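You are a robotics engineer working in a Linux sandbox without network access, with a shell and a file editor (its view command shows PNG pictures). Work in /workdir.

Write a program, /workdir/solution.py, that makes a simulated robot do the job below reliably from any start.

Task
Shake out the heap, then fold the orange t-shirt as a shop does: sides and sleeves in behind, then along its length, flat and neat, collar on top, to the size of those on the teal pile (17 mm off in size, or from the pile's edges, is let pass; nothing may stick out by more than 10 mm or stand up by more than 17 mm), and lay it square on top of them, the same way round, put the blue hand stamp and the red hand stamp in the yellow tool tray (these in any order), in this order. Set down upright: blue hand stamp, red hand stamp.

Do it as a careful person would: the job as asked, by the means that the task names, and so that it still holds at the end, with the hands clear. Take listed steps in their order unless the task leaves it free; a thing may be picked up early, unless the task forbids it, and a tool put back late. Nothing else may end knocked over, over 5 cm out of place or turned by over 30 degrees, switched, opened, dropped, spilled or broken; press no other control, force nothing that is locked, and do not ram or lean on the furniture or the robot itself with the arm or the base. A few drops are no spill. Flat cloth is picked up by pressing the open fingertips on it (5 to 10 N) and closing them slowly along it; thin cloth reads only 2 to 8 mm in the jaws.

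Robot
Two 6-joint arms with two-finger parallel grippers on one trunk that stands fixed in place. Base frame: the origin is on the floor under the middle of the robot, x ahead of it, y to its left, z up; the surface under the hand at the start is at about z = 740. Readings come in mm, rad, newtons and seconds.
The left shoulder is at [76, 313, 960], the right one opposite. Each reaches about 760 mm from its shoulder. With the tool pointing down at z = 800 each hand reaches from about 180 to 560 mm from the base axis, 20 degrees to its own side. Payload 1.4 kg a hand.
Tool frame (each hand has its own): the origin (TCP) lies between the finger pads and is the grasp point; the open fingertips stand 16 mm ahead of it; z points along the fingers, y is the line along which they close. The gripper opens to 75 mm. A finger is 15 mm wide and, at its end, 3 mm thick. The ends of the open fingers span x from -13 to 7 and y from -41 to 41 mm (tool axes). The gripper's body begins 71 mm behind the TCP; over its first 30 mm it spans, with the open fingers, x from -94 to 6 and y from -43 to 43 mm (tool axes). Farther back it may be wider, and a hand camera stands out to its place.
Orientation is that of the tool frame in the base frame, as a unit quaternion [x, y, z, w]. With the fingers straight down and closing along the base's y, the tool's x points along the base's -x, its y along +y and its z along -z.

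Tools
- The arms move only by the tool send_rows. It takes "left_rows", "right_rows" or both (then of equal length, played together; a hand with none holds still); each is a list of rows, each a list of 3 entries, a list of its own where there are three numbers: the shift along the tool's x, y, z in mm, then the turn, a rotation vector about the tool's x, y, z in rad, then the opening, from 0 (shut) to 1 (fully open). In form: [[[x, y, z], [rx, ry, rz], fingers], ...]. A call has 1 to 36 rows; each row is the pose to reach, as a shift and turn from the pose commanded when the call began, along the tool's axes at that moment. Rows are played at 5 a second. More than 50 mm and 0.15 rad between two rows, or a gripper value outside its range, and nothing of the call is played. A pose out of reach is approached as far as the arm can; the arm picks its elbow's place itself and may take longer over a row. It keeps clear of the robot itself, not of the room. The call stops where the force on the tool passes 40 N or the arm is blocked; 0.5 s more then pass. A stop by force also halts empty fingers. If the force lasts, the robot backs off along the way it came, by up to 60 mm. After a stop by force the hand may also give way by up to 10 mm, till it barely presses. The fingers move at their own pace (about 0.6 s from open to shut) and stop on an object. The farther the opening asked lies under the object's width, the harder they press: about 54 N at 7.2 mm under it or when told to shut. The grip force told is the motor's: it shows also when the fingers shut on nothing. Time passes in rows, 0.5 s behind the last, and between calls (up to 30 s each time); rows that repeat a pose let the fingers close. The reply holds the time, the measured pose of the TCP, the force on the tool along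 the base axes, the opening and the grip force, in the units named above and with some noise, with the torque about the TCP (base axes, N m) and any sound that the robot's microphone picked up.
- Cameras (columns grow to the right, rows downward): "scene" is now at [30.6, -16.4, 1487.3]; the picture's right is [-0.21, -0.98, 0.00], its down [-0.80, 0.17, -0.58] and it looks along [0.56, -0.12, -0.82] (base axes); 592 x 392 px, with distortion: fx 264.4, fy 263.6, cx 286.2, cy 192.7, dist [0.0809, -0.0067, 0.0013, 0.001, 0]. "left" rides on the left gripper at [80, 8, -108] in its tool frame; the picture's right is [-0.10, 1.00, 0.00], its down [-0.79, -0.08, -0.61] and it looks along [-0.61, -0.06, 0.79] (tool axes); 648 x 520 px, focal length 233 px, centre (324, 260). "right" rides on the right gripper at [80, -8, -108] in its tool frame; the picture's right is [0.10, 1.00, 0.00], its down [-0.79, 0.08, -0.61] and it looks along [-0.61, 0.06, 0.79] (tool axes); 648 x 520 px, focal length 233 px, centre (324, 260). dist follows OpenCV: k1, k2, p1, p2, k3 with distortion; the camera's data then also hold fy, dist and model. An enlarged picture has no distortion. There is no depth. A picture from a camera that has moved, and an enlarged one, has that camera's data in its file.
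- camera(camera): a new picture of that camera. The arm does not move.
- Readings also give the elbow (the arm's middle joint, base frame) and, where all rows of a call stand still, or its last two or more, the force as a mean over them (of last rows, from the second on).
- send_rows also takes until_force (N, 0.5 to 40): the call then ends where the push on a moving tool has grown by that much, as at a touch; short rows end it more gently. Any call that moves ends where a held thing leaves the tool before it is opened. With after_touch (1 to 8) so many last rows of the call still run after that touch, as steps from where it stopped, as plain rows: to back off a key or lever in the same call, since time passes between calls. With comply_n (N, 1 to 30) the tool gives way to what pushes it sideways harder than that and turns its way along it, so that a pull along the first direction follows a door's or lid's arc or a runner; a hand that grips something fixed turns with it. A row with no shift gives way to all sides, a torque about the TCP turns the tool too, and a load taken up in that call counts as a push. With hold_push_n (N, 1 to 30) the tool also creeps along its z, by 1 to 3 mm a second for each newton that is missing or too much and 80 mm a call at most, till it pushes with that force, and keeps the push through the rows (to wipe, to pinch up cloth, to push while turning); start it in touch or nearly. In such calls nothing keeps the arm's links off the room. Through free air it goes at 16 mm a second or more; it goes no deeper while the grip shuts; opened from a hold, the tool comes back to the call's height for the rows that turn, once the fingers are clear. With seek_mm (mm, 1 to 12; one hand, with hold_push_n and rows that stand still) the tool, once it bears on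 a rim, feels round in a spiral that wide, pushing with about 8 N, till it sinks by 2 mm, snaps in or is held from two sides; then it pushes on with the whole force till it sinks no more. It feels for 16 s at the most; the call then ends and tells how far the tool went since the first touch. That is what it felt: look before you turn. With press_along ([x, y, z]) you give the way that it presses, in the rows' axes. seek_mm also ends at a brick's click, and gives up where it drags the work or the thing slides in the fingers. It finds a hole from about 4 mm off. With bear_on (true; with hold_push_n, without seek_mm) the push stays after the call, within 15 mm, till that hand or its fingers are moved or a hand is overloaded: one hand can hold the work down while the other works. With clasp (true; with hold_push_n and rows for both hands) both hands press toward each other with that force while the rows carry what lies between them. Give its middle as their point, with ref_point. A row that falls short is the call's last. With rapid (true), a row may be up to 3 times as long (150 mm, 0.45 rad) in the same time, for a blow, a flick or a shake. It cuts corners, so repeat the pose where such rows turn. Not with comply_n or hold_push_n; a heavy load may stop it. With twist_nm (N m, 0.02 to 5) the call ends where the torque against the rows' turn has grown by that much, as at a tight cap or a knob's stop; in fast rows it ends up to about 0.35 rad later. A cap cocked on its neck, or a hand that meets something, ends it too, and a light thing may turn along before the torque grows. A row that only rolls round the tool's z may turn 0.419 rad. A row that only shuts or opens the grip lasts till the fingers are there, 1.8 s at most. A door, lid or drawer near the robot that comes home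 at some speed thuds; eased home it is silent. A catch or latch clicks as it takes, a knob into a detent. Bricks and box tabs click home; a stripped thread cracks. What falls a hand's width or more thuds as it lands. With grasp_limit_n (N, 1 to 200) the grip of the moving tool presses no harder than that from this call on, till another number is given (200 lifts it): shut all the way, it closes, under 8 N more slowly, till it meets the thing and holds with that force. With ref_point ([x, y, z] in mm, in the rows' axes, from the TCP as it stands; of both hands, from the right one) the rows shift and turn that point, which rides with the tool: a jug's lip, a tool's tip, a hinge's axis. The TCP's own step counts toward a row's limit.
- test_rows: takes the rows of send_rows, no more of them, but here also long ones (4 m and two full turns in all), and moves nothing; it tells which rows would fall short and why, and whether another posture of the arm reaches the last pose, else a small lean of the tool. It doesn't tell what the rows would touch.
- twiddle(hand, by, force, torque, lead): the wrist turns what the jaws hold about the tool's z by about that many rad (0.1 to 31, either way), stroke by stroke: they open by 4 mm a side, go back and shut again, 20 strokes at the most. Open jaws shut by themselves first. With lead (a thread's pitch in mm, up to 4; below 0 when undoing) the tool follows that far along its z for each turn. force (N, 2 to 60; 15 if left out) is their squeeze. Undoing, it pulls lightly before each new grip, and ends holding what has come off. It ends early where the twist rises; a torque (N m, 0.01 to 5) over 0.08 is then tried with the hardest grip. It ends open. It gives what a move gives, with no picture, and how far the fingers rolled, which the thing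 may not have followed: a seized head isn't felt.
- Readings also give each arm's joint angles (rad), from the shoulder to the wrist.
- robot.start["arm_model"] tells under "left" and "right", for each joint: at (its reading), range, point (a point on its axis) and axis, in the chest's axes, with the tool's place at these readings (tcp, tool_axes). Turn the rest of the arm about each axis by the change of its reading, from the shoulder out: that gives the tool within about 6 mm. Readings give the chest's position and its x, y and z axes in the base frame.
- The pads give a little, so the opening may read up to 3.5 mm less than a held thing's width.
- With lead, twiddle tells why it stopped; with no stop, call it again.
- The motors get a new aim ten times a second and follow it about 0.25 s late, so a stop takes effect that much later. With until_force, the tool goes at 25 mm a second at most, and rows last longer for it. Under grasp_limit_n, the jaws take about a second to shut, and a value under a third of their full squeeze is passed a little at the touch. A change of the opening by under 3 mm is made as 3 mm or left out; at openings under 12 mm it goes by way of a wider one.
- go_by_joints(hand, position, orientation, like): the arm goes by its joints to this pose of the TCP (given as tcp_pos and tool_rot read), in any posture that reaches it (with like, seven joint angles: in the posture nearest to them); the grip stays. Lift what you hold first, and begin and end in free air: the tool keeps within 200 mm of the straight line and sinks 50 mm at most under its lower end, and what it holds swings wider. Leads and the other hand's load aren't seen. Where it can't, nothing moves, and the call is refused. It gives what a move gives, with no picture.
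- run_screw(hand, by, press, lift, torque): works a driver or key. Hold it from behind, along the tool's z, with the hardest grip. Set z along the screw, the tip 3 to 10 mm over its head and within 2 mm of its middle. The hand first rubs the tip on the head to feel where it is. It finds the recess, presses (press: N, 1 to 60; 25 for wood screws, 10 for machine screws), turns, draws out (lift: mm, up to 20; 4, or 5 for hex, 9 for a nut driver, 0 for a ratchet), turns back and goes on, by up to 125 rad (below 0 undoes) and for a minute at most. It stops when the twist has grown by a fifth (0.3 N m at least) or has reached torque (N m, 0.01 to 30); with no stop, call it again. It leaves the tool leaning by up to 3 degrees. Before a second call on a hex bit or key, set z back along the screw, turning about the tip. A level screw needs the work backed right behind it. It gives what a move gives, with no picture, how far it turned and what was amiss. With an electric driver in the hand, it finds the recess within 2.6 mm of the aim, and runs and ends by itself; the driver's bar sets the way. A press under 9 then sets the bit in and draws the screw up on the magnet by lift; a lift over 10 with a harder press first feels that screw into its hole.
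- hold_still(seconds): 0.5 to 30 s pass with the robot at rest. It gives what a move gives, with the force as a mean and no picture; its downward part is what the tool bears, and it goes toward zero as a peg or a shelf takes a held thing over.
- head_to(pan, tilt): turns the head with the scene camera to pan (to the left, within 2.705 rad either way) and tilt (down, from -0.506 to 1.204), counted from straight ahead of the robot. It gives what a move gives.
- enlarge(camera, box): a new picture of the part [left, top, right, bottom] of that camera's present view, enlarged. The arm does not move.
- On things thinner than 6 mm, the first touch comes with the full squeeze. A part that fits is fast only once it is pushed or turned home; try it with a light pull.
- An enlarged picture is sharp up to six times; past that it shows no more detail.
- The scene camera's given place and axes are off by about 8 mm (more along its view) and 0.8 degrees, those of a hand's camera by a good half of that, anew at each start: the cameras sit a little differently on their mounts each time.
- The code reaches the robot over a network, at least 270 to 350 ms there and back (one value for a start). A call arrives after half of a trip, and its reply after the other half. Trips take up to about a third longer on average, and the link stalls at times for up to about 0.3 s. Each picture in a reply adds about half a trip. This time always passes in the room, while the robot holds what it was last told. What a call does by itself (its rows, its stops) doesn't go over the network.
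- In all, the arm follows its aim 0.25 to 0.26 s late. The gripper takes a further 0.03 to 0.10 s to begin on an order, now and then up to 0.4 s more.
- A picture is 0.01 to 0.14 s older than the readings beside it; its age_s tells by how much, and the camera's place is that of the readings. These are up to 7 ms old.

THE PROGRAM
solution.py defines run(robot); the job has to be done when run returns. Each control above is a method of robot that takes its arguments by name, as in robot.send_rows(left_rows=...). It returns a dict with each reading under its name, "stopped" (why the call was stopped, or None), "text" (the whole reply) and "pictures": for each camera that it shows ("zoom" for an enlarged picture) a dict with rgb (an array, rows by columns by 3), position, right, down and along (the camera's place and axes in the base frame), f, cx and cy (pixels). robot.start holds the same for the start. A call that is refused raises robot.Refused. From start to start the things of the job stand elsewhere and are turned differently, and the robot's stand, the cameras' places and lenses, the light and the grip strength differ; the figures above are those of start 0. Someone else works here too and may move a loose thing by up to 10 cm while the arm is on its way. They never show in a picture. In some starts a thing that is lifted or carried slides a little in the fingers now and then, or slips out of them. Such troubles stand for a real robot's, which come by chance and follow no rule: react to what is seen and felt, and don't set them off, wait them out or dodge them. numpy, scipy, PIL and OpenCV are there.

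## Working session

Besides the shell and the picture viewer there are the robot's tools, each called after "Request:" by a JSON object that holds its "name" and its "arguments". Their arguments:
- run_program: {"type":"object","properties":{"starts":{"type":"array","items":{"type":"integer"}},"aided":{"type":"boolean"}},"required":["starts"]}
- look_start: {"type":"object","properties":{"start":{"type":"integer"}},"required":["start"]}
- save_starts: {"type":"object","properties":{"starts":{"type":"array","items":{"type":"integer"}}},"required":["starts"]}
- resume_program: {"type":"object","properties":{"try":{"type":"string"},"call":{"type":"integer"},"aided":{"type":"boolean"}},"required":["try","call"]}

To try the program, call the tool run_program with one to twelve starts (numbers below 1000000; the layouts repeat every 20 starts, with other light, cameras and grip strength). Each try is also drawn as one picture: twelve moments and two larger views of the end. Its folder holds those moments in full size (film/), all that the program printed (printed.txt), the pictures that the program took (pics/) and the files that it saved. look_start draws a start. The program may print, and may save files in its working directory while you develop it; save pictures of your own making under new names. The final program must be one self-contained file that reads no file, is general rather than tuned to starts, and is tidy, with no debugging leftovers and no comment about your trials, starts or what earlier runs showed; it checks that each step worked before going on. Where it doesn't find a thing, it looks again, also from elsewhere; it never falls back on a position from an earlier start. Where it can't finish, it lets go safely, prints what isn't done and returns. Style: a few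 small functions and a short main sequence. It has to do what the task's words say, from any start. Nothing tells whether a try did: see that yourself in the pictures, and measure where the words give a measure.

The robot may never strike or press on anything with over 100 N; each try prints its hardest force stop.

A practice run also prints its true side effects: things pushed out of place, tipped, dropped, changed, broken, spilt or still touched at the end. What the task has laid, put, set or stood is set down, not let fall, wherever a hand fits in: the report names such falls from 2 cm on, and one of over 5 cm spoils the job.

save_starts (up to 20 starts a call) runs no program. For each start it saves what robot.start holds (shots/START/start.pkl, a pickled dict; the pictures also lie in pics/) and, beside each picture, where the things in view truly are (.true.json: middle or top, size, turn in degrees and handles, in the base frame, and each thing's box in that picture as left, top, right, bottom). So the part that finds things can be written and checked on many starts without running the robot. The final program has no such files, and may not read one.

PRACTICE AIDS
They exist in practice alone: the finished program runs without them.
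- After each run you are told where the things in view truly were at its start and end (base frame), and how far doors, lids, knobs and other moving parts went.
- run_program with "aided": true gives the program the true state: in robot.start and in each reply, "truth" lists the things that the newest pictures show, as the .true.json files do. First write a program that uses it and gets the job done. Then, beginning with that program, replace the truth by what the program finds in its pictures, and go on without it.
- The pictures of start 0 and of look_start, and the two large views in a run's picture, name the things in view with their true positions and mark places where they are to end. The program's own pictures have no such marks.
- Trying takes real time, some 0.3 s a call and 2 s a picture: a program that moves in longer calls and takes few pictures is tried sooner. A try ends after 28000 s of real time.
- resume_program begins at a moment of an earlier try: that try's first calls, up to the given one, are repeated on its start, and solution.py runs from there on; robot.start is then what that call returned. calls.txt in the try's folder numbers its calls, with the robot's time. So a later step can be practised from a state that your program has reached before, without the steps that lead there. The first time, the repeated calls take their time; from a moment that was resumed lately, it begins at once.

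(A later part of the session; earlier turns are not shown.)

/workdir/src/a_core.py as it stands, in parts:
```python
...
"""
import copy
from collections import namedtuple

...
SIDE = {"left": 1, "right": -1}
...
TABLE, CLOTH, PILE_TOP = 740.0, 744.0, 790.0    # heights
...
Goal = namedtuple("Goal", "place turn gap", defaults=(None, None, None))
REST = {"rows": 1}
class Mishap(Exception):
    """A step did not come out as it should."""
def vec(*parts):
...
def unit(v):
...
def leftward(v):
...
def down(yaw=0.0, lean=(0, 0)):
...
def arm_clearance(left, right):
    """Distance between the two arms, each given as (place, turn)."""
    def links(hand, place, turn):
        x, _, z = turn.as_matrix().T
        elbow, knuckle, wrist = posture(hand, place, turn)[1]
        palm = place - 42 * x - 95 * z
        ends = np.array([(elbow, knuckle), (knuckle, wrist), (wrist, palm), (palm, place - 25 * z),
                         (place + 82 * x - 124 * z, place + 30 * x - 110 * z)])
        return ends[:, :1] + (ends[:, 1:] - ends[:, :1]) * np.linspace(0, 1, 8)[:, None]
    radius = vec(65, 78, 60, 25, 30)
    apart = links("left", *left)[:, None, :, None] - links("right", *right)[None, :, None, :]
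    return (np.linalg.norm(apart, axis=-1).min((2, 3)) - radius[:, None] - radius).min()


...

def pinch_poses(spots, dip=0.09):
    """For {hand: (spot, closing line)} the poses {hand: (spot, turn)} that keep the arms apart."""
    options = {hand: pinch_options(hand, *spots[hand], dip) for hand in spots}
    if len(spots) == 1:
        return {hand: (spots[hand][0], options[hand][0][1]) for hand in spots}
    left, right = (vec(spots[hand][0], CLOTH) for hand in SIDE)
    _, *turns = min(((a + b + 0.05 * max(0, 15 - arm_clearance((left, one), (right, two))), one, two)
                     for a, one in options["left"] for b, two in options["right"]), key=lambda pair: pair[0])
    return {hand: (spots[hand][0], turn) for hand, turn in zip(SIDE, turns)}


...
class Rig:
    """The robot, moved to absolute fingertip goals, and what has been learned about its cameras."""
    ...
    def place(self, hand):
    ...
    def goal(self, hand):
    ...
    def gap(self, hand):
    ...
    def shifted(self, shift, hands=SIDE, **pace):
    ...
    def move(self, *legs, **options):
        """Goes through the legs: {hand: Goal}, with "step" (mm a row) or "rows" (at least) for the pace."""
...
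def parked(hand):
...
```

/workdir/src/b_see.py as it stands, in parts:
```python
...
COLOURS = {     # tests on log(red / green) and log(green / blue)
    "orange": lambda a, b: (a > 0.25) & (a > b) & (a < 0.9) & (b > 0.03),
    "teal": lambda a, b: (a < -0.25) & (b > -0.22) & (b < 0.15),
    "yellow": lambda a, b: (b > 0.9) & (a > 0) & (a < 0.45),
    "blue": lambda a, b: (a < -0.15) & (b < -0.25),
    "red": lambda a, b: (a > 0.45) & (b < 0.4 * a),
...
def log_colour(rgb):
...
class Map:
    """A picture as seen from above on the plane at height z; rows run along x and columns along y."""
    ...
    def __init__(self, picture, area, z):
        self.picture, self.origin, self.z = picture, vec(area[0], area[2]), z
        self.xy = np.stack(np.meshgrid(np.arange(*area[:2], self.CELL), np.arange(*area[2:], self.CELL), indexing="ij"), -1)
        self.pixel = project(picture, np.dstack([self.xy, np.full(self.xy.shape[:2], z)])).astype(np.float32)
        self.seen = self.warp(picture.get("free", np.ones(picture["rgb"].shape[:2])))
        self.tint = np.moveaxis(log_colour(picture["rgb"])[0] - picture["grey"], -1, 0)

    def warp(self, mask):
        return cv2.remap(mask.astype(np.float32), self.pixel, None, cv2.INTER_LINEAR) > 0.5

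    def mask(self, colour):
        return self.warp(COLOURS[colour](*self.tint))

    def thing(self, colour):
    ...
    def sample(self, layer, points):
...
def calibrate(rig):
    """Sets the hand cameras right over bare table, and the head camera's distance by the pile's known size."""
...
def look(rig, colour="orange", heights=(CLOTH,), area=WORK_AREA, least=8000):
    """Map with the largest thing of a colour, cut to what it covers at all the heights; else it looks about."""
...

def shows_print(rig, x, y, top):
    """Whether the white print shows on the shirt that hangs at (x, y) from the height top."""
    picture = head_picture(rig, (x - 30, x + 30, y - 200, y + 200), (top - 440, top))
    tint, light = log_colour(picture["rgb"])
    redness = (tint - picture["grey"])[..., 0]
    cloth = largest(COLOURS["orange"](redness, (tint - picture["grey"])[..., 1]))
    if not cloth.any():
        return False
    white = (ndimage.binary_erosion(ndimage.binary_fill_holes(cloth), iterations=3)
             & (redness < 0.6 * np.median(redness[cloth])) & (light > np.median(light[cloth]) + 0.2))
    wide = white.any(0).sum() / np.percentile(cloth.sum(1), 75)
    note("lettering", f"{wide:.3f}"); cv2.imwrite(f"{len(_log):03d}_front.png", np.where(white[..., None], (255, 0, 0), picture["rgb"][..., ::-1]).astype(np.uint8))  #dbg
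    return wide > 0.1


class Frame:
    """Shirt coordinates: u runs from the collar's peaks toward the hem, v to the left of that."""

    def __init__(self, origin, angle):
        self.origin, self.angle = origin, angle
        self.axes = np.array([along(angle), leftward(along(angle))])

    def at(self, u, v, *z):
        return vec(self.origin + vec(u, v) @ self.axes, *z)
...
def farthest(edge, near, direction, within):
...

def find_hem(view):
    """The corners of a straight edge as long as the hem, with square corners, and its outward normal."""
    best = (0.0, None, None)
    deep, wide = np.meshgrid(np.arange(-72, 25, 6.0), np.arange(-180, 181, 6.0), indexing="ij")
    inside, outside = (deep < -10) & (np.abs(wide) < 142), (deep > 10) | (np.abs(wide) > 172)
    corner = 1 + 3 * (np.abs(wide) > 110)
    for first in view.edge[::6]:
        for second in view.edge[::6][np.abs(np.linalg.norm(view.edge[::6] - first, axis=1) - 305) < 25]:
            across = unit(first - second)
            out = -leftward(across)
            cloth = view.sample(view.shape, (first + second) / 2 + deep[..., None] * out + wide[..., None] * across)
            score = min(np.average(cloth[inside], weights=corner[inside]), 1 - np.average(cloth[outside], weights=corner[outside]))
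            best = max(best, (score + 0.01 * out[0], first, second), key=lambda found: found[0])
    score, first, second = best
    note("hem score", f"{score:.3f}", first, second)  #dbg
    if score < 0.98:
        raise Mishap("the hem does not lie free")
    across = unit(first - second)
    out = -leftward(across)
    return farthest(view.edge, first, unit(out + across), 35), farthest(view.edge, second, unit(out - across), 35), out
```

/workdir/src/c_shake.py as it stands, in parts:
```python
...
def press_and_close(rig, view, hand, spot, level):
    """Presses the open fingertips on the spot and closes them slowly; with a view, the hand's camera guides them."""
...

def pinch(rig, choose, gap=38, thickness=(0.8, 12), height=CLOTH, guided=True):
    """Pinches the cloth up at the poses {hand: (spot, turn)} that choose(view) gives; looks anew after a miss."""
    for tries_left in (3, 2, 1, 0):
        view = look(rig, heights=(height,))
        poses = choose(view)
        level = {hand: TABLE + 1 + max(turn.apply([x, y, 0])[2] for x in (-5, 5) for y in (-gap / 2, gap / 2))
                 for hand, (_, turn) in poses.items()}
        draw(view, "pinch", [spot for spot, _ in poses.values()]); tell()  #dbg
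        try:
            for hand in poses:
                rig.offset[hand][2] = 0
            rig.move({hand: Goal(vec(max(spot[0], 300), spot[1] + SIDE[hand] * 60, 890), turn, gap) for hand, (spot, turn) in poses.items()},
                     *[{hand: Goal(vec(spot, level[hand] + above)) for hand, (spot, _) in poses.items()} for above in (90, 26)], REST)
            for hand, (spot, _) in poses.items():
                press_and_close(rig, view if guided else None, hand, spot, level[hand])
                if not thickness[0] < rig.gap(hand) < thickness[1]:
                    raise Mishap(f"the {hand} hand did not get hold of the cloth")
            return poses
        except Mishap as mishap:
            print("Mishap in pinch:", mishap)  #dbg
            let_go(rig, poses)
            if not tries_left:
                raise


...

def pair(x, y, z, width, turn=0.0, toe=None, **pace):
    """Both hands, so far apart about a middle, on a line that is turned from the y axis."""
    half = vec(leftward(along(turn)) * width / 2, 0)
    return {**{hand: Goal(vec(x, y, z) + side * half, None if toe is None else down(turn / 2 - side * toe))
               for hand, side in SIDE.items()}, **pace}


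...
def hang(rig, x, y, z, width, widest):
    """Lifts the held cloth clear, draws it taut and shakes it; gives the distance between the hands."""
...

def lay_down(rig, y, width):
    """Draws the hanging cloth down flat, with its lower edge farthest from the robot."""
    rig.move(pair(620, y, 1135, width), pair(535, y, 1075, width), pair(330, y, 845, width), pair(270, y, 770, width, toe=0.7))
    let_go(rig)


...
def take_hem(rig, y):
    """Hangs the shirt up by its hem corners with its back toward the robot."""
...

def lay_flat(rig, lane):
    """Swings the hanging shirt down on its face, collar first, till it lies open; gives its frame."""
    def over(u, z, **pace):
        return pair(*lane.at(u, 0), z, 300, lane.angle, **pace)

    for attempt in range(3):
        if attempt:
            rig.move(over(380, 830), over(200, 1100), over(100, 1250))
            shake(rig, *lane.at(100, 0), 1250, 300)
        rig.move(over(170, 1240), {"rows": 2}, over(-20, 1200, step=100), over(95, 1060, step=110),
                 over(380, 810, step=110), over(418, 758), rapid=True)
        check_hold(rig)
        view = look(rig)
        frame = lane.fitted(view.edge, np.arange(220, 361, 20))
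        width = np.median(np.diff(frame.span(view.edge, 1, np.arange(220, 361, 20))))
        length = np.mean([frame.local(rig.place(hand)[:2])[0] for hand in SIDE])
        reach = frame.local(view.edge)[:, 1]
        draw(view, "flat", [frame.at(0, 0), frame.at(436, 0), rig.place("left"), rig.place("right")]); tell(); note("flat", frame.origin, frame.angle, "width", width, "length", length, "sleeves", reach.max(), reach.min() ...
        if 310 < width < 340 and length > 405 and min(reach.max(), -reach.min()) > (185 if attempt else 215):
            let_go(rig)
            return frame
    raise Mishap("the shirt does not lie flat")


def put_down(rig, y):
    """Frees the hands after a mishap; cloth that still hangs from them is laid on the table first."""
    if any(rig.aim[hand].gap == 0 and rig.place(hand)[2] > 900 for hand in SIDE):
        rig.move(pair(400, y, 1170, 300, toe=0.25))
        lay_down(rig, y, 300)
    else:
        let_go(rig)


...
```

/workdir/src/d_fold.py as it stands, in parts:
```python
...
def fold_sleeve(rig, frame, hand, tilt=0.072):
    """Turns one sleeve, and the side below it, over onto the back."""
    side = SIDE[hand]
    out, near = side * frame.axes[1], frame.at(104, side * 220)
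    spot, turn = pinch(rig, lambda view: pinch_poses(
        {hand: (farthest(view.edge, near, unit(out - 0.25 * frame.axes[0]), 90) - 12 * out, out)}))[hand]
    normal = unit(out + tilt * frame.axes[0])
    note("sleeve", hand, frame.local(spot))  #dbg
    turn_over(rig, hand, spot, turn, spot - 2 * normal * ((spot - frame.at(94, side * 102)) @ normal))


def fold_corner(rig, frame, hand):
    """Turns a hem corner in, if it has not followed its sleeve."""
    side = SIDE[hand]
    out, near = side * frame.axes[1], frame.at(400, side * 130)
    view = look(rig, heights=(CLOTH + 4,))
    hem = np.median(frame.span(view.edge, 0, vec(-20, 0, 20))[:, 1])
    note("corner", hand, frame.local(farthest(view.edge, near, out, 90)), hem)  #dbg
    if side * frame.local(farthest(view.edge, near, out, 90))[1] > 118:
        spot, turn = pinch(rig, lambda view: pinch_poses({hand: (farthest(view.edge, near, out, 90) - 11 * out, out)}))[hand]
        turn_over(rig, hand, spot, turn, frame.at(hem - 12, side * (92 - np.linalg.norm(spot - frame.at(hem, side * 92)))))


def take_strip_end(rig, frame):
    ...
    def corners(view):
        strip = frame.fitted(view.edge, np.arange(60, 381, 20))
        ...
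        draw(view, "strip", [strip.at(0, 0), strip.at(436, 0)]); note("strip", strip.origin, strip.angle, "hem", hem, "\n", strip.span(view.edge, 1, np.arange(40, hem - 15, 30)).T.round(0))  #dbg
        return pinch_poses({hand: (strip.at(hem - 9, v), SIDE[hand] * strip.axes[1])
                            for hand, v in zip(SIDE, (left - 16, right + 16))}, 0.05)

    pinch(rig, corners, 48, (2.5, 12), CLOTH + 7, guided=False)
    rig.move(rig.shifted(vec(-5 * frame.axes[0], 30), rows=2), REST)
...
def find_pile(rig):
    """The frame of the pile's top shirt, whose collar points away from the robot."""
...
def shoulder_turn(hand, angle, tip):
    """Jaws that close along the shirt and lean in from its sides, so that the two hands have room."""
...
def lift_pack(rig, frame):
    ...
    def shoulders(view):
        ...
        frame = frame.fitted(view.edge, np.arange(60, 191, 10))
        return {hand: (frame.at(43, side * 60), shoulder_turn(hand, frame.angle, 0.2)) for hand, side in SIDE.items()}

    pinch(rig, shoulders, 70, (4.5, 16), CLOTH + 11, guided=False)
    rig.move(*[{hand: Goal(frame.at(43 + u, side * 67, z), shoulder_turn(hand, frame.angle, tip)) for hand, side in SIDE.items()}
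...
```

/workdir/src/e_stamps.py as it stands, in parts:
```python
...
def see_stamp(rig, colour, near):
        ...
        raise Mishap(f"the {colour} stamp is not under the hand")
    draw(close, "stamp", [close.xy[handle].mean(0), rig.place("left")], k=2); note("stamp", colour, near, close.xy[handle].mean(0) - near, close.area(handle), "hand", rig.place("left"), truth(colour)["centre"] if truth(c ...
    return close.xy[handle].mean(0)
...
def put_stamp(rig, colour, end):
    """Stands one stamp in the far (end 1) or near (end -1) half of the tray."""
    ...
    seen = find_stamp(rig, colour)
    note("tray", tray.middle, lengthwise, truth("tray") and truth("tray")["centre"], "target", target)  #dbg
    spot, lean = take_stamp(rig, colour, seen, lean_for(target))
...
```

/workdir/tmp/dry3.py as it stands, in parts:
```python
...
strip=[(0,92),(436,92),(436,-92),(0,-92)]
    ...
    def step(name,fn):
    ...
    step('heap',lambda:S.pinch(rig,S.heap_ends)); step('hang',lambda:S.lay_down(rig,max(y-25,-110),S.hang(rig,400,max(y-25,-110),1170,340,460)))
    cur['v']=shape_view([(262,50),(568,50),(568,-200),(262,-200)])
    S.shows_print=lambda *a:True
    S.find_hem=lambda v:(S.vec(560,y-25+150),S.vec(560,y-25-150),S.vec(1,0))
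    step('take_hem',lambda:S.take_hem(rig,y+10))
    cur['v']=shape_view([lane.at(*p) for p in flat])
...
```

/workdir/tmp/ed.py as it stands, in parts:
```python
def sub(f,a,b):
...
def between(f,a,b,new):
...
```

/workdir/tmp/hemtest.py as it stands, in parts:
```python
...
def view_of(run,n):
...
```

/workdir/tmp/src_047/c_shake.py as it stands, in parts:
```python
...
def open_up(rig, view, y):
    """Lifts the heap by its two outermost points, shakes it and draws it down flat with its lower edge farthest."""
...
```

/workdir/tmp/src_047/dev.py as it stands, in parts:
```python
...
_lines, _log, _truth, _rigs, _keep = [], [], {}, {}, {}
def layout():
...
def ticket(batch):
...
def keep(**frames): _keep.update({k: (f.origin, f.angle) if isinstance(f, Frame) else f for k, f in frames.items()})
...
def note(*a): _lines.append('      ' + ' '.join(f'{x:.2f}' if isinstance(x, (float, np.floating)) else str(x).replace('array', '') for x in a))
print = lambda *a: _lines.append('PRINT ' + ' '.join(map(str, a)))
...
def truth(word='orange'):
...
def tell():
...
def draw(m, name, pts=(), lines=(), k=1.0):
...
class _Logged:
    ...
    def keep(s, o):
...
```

View /workdir/tmp/s.png

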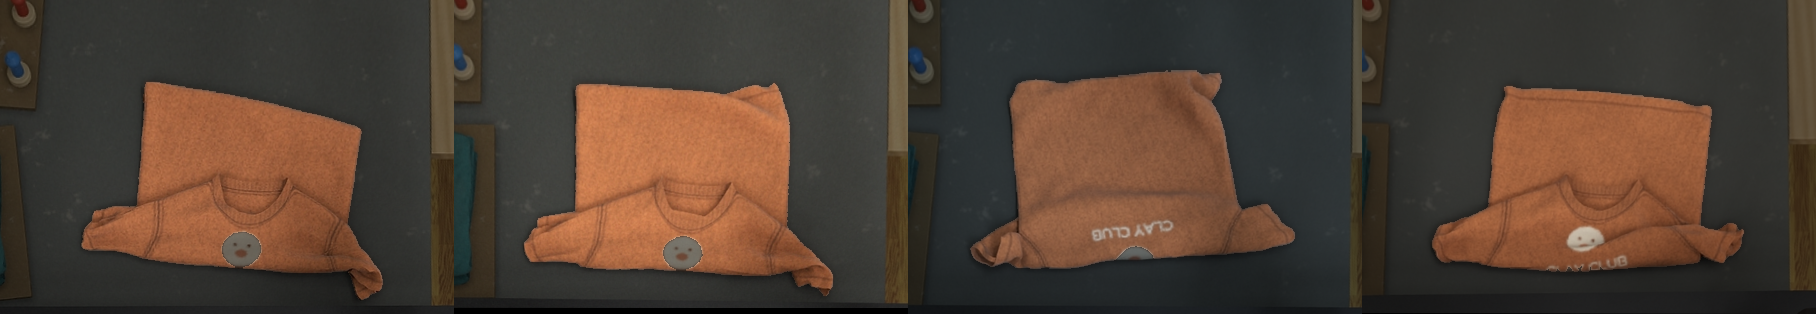

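```bash
cd /workdir && python3 - <<'EOF'
import sys; sys.path.insert(0,'tmp')
from ed import sub, between
sub('a_core.py','radius = vec(65, 78, 60, 25, 30)','radius = vec(75, 85, 60, 25, 30)')
sub('a_core.py','def pinch_poses(spots, dip=0.09):','def pinch_poses(spots, dip):')
sub('a_core.py','import copy\n','import contextlib\nimport copy\n')
sub('b_see.py','''        self.tint = np.moveaxis(log_colour(picture["rgb"])[0] - picture["grey"], -1, 0)

    def warp(self, mask):
        return cv2.remap(mask.astype(np.float32), self.pixel, None, cv2.INTER_LINEAR) > 0.5

    def mask(self, colour):
        return self.warp(COLOURS[colour](*self.tint))
''','''        tint, light = log_colour(picture["rgb"])
        self.tint, self.light = np.moveaxis(tint - picture["grey"], -1, 0), self.warp(light)

    def warp(self, layer):
        return cv2.remap(layer.astype(np.float32), self.pixel, None, cv2.INTER_LINEAR)

    def mask(self, colour):
        return self.warp(COLOURS[colour](*self.tint)) > 0.5
''')
sub('b_see.py','self.seen = self.warp(picture.get("free", np.ones(picture["rgb"].shape[:2])))','self.seen = self.warp(picture.get("free", np.ones(picture["rgb"].shape[:2]))) > 0.5')
between('b_see.py','def shows_print','class Frame','''def face_up(view):
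    """Whether the line of white lettering shows beyond the round badge, as on a front with its hem farthest."""
    redness, x = view.warp(view.tint[0]), view.xy[..., 0]
    white = ((np.abs(view.xy[..., 1] - view.middle[1]) < 90) & (x > view.edge[:, 0].min()) & (x < view.edge[:, 0].max())
             & (redness < 0.7 * np.median(redness[view.shape])) & (view.light > np.median(view.light[view.shape]) + 0.2))
    rows = np.flatnonzero(white.sum(1) > 4)
    note("lettering", len(rows) and white[rows[rows > rows[-1] - 20]].any(0).sum() * Map.CELL)  #dbg
    return len(rows) > 0 and white[rows[rows > rows[-1] - 20]].any(0).sum() * Map.CELL > 75


''')
between('b_see.py','def find_hem(view)',None,'''def find_hem(view):
    """The left and right corner and the outward normal of a far edge that is as long and square as the hem; or None."""
    best = (0.0, None, None)
    deep, wide = np.meshgrid(np.arange(-72, 25, 6.0), np.arange(-180, 181, 6.0), indexing="ij")
    inside, outside = (deep < -10) & (np.abs(wide) < 142), (deep > 10) | (np.abs(wide) > 172)
    corner, points = 1 + 3 * (np.abs(wide) > 110), view.edge[::6]
    for first in points:
        for second in points[(np.abs(np.linalg.norm(points - first, axis=1) - 305) < 25) & (points[:, 1] < first[1] - 230)]:
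            across = unit(first - second)
            cloth = view.sample(view.shape, (first + second) / 2 - deep[..., None] * leftward(across) + wide[..., None] * across)
            score = min(np.average(cloth[inside], weights=corner[inside]), 1 - np.average(cloth[outside], weights=corner[outside]))
            best = max(best, (score, first, second), key=lambda found: found[0])
    score, first, second = best
    note("hem score", f"{score:.3f}", first, second)  #dbg
    if score < 0.93:
        return None
    across = unit(first - second)
    out = -leftward(across)
    return farthest(view.edge, first, unit(out + across), 35), farthest(view.edge, second, unit(out - across), 35), out


def stitched(view, left, right, out):
    """Whether the dark line of the hem's seam runs along both halves of that edge, so that it is not tucked under."""
    depth = np.arange(-45, 16.0)
    cuts = (left + (right - left) * np.linspace(0.08, 0.92, 60)[:, None])[:, None] + depth[:, None] * out
    cuts = cuts + ndimage.gaussian_filter1d(view.sample(view.shape, cuts).sum(1) - 45, 3, mode="nearest")[:, None, None] * out
    dip = view.sample(view.light, cuts) - (view.sample(view.light, cuts + 4 * out) + view.sample(view.light, cuts - 4 * out)) / 2
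    halves = np.median(dip.reshape(2, 30, -1), 1)[:, (depth > -28) & (depth < -8)].min(1)
    note("stitch", (halves * 100).round())  #dbg
    return halves.max() < -0.035


''')
between('c_shake.py','def pinch(rig','def pair(','''def pinch(rig, choose, gap=38, thickness=(1.2, 12), height=CLOTH, dips=(0.14, 0.26, 0.05), turns=None):
    """Pinches the cloth up at the {hand: (spot, closing line)} that choose(view) gives; gives {hand: (spot, turn)}.

    After a miss it looks anew and dips the outer finger differently. Only at a thin edge can the hand cameras guide it.
    """
    for dip in dips:
        view = look(rig, heights=(height,))
        spots = choose(view)
        poses = {hand: (spots[hand][0], turns[hand]) for hand in turns} if turns else pinch_poses(spots, dip)
        level = {hand: TABLE + 1 + max(turn.apply([x, y, 0])[2] for x in (-5, 5) for y in (-gap / 2, gap / 2))
                 for hand, (_, turn) in poses.items()}
        draw(view, "pinch", [spot for spot, _ in poses.values()]); tell()  #dbg
        try:
            for hand in poses:
                rig.offset[hand][2] = 0
            rig.move({hand: Goal(vec(max(spot[0], 300), spot[1] + SIDE[hand] * 60, 890), turn, gap) for hand, (spot, turn) in poses.items()},
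                     *[{hand: Goal(vec(spot, level[hand] + above)) for hand, (spot, _) in poses.items()} for above in (90, 26)], REST)
            for hand, (spot, _) in poses.items():
                press_and_close(rig, view if height == CLOTH else None, hand, spot, level[hand])
                if not thickness[0] < rig.gap(hand) < thickness[1]:
                    raise Mishap(f"the {hand} hand did not get hold of the cloth")
            return poses
        except Mishap as mishap:
            print("Mishap in pinch:", mishap)  #dbg
            let_go(rig, poses)
    raise Mishap("the cloth could not be pinched up")


def holding(rig):
    return [hand for hand in SIDE if rig.aim[hand].gap == 0 and rig.gap(hand) > 0.5]


def check_hold(rig, hands=SIDE):
    if not set(hands) <= set(holding(rig)):
        raise Mishap("the cloth slipped from the fingers")


def let_go(rig, hands=SIDE):
    """Opens the hands where they are, lifts them off and parks them; arms that hinder each other first move apart."""
    for _ in range(3):
        with contextlib.suppress(Mishap):
            return rig.move({hand: Goal(gap=max(36, rig.aim[hand].gap)) for hand in hands}, REST, rig.shifted(vec(0, 0, 40), hands, rows=2),
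                            {hand: Goal(vec(rig.goal(hand)[:2], max(900, rig.goal(hand)[2] + 40))) for hand in hands},
                            {hand: parked(hand) for hand in hands})
        for hand in hands:
            with contextlib.suppress(Mishap):
                rig.move(rig.shifted(vec(0, SIDE[hand] * 60, 10), [hand], rows=3))
    raise Mishap("the hands cannot get clear")


''')
between('c_shake.py','def lay_down(rig','def lay_flat','''def lay_down(rig, y, width, way=1):
    """Draws the hanging cloth down flat, with its lower edge farthest from the robot."""
    if way == 0:
        rig.move(pair(620, y, 1130, width), pair(560, y, 1040, width), pair(330, y, 830, width), pair(270, y, 770, width, toe=0.7))
    if way == 1:
        rig.move(pair(620, y, 1140, width), pair(545, y, 1030, width, step=140), pair(340, y, 845, width, step=100),
                 pair(270, y, 770, width, toe=0.7), rapid=True)
    if way == 2:
        rig.move(pair(620, y, 1090, width), pair(330, y, 830, width), pair(270, y, 770, width, toe=0.7))


def put_down(rig, y):
    """After a mishap: lays cloth that still hangs from a hand on the table, and parks the empty hands."""
    if any(rig.place(hand)[2] > 900 for hand in holding(rig)):
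        y -= 110 * sum(SIDE[hand] for hand in holding(rig))
        with contextlib.suppress(Mishap):
            rig.move(pair(400, y, 1170, 300, toe=0.25))
            lay_down(rig, y, 300)
    if len(holding(rig)) < 2:
        let_go(rig, [hand for hand in SIDE if hand not in holding(rig)])


def outermost(view, directions):
    """For {hand: direction} the spots just inside the outline's farthest point in that direction."""
    return {hand: (farthest(view.edge, view.middle, out, 999) - 11 * out, out) for hand, out in directions.items()}


def heap_ends(view):
    apart = np.linalg.norm(view.edge[:, None] - view.edge[None], axis=-1)
    ends = sorted(view.edge[list(np.unravel_index(apart.argmax(), apart.shape))], key=lambda end: -end @ vec(0.3, 1))
    return outermost(view, {hand: side * unit(ends[0] - ends[1]) for hand, side in SIDE.items()})


def sleeve_tips(view):
    return outermost(view, {hand: unit(vec(-0.2, side)) for hand, side in SIDE.items()})


def hem_corners(view):
    hem = find_hem(view)
    if not hem:
        raise Mishap("the hem does not lie free")
    across = unit(hem[0] - hem[1])
    return {hand: (corner - 9 * side * across - 9 * hem[2], unit(side * across + 0.3 * hem[2]))
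            for (hand, side), corner in zip(SIDE.items(), hem)}


def turn_round(rig):
    """Lays the held edge down along x and takes it again with the hands exchanged."""
    def turned(y, z, turn):
        leg = pair(405, y, z, 290, turn, 0.3)
        return {**leg, "left": Goal(leg["left"].place, down(-0.5 * turn, (0, -0.5)))}

    def ends(view):
        outs = {hand: unit(vec(side, 0.7)) for hand, side in SIDE.items()}
        return {hand: (farthest(view.edge, left_at[hand], out, 70) - 12 * out, out) for hand, out in outs.items()}

    rig.move(rig.shifted(vec(30, 0, 70), rows=3), pair(420, -130, 1120, 340, 0.0, 0.3), {"rows": 3}, turned(-160, 1080, 0.8),
             turned(-150, 940, 1.2), turned(-70, 830, 1.5), turned(15, 775, 1.57), turned(25, 760, 1.57))
    left_at = {"left": rig.place("right")[:2], "right": rig.place("left")[:2]}
    let_go(rig)
    pinch(rig, ends)


''')
between('c_shake.py','def put_down(rig, y):\n    """Frees',None,'''def open_up(rig, y, choose):
    """Shakes the shirt and lays it down, from hold to hold, till it lies on its face with the hem free."""
    older, tucked = "right", 0
    for _ in range(12):
        try:
            if not holding(rig):
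                pinch(rig, choose)
            elif len(holding(rig)) == 1:
                older, = holding(rig)
                pinch(rig, lambda view: outermost(view, {hand: vec(1, 0) for hand in SIDE if hand != older}))
            lay_down(rig, y, hang(rig, 400, y, 1170, 340, 460))
            view = look(rig)
            draw(view, "laid"); tell()  #dbg
            hem = find_hem(view)
            if hem and face_up(view):
                turn_round(rig)
            elif hem and stitched(view, *hem):
                return let_go(rig)
            elif hem and tucked < 2:
                tucked += 1
            else:
                tucked = 0
                let_go(rig, [older])
        except Mishap as mishap:
            print("Mishap in open_up:", mishap)  #dbg
            put_down(rig, y)
    raise Mishap("the shirt does not come open")


def shake_out(rig, lane, choose):
    """Takes the shirt from a heap to lying flat on its face; choose(view) says where it is first taken up."""
    open_up(rig, max(lane.origin[1] - 25, -110), choose)
    pinch(rig, hem_corners)
    hang(rig, 330, lane.origin[1] + 10, 1250, 240, 300)
    return lay_flat(rig, lane)


''')
sub('c_shake.py','''        if 310 < width''','''        if face_up(view):
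            break
        if 310 < width''')
sub('c_shake.py','"the shirt does not lie flat"','"the shirt does not lie flat on its face"')
sub('d_fold.py','''pinch(rig, lambda view: pinch_poses(
        {hand: (farthest(view.edge, near, unit(out - 0.25 * frame.axes[0]), 90) - 12 * out, out)}))[hand]''','''pinch(rig, lambda view: {hand: (farthest(view.edge, near, unit(out - 0.25 * frame.axes[0]), 90) - 12 * out, out)})[hand]''')
sub('d_fold.py','pinch(rig, lambda view: pinch_poses({hand: (farthest(view.edge, near, out, 90) - 11 * out, out)}))[hand]','pinch(rig, lambda view: {hand: (farthest(view.edge, near, out, 90) - 11 * out, out)})[hand]')
sub('d_fold.py','''        return pinch_poses({hand: (strip.at(hem - 9, v), SIDE[hand] * strip.axes[1])
                            for hand, v in zip(SIDE, (left - 16, right + 16))}, 0.05)

    pinch(rig, corners, 48, (2.5, 12), CLOTH + 7, guided=False)''','''        return {hand: (strip.at(hem - 9, v), SIDE[hand] * strip.axes[1]) for hand, v in zip(SIDE, (left - 16, right + 16))}

    pinch(rig, corners, 48, (2.5, 12), CLOTH + 7, (0.08, 0.18, 0.0))''')
sub('d_fold.py','''        return {hand: (frame.at(43, side * 60), shoulder_turn(hand, frame.angle, 0.2)) for hand, side in SIDE.items()}

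    pinch(rig, shoulders, 70, (4.5, 16), CLOTH + 11, guided=False)''','''        return {hand: (frame.at(43, side * 60), frame.axes[0]) for hand, side in SIDE.items()}

    pinch(rig, shoulders, 70, (4.5, 16), CLOTH + 11, turns={hand: shoulder_turn(hand, frame.angle, 0.2) for hand in SIDE})''')
sub('e_stamps.py','truth("tray") and truth("tray")["centre"]','(truth("tool tray") or {}).get("centre")')
sub('e_stamps.py','truth(colour)["centre"] if truth(colour) else ""','(truth(colour) or {}).get("centre")')
EOF
cat > exp/e7.py <<'EOF'
def experiment(robot):
    k = ticket(49); dip = (0.16, 0.26)[k % 2]
    rig = Rig(robot)
    calibrate(rig)
    note('VARIANT', dip, layout())
    pile = find_pile(rig)
    y = np.clip(pile.at(115, 0)[1] - 370, -130, -55)
    lane = Frame(vec(230, y), np.arctan2(-15 - y, 420) if y > -100 else 0.15); keep(lane=lane, pile=pile)
    y = max(y - 25, -110)
    try:
        pinch(rig, heap_ends, dips=(dip, 0.42 - dip, 0.05))
        for i in range(3):
            way = (k // 2 + i) % 3
            lay_down(rig, y, hang(rig, 400, y, 1170, 340, 460), way)
            view = look(rig); draw(view, f'laid{way}'); tell(); hem = find_hem(view)
            note('WAY', way, bool(hem), hem and stitched(view, *hem), face_up(view))
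        if face_up(view):
            turn_round(rig)
            lay_down(rig, y, hang(rig, 400, y, 1170, 340, 460), 1)
            view = look(rig); draw(view, f'laid1'); tell(); hem = find_hem(view)
            note('WAY turned', 1, bool(hem), hem and stitched(view, *hem), face_up(view))
    except Exception as m:
        print('Mishap', repr(m)); put_down(rig, y)
    let_go(rig)
    for colour, end in (('red', 1), ('blue', -1)):
        try: put_stamp(rig, colour, end)
        except Mishap as m:
            print('Mishap', m); let_go(rig, ['left'])
EOF
python3 - <<'EOF'
s=open('/workdir/tmp/dry3.py').read()
s=s.replace("""    S.shows_print=lambda *a:True
""","""    S.face_up=lambda *a:False
    step('turn',lambda:S.turn_round(rig)); step('hang',lambda:S.lay_down(rig,max(y-25,-110),S.hang(rig,400,max(y-25,-110),1170,340,460))); S.let_go(rig)
""").replace("step('take_hem',lambda:S.take_hem(rig,y+10))","step('hem',lambda:S.pinch(rig,S.hem_corners)); S.hang(rig,330,y+10,1250,240,300)").replace("(262,50),(568,50),(568,-200),(262,-200)","(232,25),(560,35),(568,-200),(262,-200)")
open('/workdir/tmp/dry3.py','w').write(s)
EOF
python3 build.py exp/e7.py && python3 tmp/dry3.py A 2>&1 | cut -c1-150 | awk '/\^/{printf "%s(%s-%s,%ss) ", $2,$4,$5,$7; next} {print}' | head -30
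cat > tmp/hemtest2.py <<'EOF'
import sys; sys.path.insert(0,'/workdir/tmp')
from hemtest import *
for run,n in (('047_start6',63),('040_start1',48),('048_start3',27),('048_start12',29),('047_start7',31),('047_start7',49),('047_start19',31),('047_start18',42),('048_start9',77),('047_start38',47)):
    v,o=view_of(run,n); S._lines.clear(); h=S.find_hem(v); r=(h and S.stitched(v,*h), S.face_up(v)); print(run,n,r,' '.join(' '.join(S._lines).split()))
EOF
python3 tmp/hemtest2.py
```

```text
=== start 0
heap(2-6,14s) hang(7-13,16s) call 16 row 15 ARMS -56 [549.  27. 837.] [242.  17. 835.]
call 17 row 3 ARMS -42 [549.  27. 747.] [242.  17. 771.]
call 18 row 3 ARMS -42 [549.  27. 746.] [242.  17. 771.]
call 19 row 0 ARMS -41 [549.  27. 747.] [242.  17. 769.]
call 20 row 1 ARMS -27 [549.  27. 747.] [242.  17. 745.]
turn(14-20,26s) call 21 row 2 ARMS -50 [549.  27. 817.] [242.  17. 815.]
hang(21-27,16s) hem(29-33,12s) lay(38-39,9s) sleeve(40-44,16s) sleeve(45-49,15s) corner(50-54,16s) corner(55-59,15s)   way A
length(60-67,27s) lift(68-73,18s) pile(74-77,17s) stamp(78-82,10s) stand(83-88,13s) stamp(89-93,10s) stand(94-99,13s) === start 4
heap(2-6,14s) hang(7-13,16s) call 16 row 15 ARMS -56 [549.  27. 837.] [242.  17. 835.]
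call 17 row 3 ARMS -42 [549.  27. 747.] [242.  17. 771.]
call 18 row 3 ARMS -42 [549.  27. 746.] [242.  17. 771.]
call 19 row 0 ARMS -41 [549.  27. 747.] [242.  17. 769.]
call 20 row 1 ARMS -27 [549.  27. 747.] [242.  17. 745.]
turn(14-20,26s) call 21 row 2 ARMS -50 [549.  27. 817.] [242.  17. 815.]
hang(21-27,16s) hem(29-33,13s) lay(38-39,9s) sleeve(40-44,17s) sleeve(45-49,15s) corner(50-54,17s) corner(55-59,15s)   way A
length(60-67,27s) lift(68-73,18s) pile(74-77,17s) stamp(78-82,10s) stand(83-88,13s) stamp(89-93,10s) stand(94-99,13s) === start 5
heap(2-6,14s) hang(7-13,16s) call 16 row 15 ARMS -56 [549.  27. 837.] [242.  17. 835.]
call 17 row 3 ARMS -42 [549.  27. 747.] [242.  17. 771.]
call 18 row 3 ARMS -42 [549.  27. 746.] [242.  17. 771.]
call 19 row 0 ARMS -41 [549.  27. 747.] [242.  17. 769.]
call 20 row 1 ARMS -27 [549.  27. 747.] [242.  17. 745.]
turn(14-20,26s) call 21 row 2 ARMS -50 [549.  27. 817.] [242.  17. 815.]
hang(21-27,16s) hem(29-33,12s) lay(38-39,9s) sleeve(40-44,16s) sleeve(45-49,15s) corner(50-54,16s) corner(55-59,15s)   way A
length(60-67,27s) lift(68-73,18s) pile(74-78,20s) stamp(79-83,10s) stand(84-89,13s) stamp(90-94,10s) stand(95-100,13s) 047_start6 63 (np.False_, np.False_) hem score 1.000 [515. 15.] [ 453.5 -262.5] stitch [-1. -1.] lettering 61.50
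040_start1 48 (np.False_, np.False_) hem score 1.000 [513.5 61.5] [ 509. -225.] stitch [-1. -1.] lettering 61.50
048_start3 27 (np.False_, np.True_) hem score 1.000 [516.5 90. ] [ 530. -192.] stitch [-0. -1.] lettering 115.50
048_start12 29 (np.True_, np.False_) hem score 1.000 [509. 33.] [ 479. -262.5] stitch [-10. -10.] lettering 55.50
047_start7 31 (np.True_, np.True_) hem score 1.000 [566. 54.] [ 561.5 -237. ] stitch [-8. -8.] lettering 115.50
047_start7 49 (np.True_, np.True_) hem score 1.000 [651.5 132. ] [ 695. -148.5] stitch [-8. -9.] lettering 112.50
047_start19 31 (np.False_, np.False_) hem score 1.000 [528.5 22.5] [ 503. -259.5] stitch [ -1. -10.] lettering 60.00
047_start18 42 (np.False_, np.False_) hem score 0.976 [507.5 39. ] [ 507.5 -247.5] stitch [-1. -9.] lettering 60.00
048_start9 77 (np.True_, np.False_) hem score 1.000 [548. 76.5] [ 536. -220.5] stitch [-10. -10.] lettering 33.00
047_start38 47 (np.True_, False) hem score 0.933 [632. 135.] [ 698. -139.5] stitch [ -9. -12.] lettering 0
```

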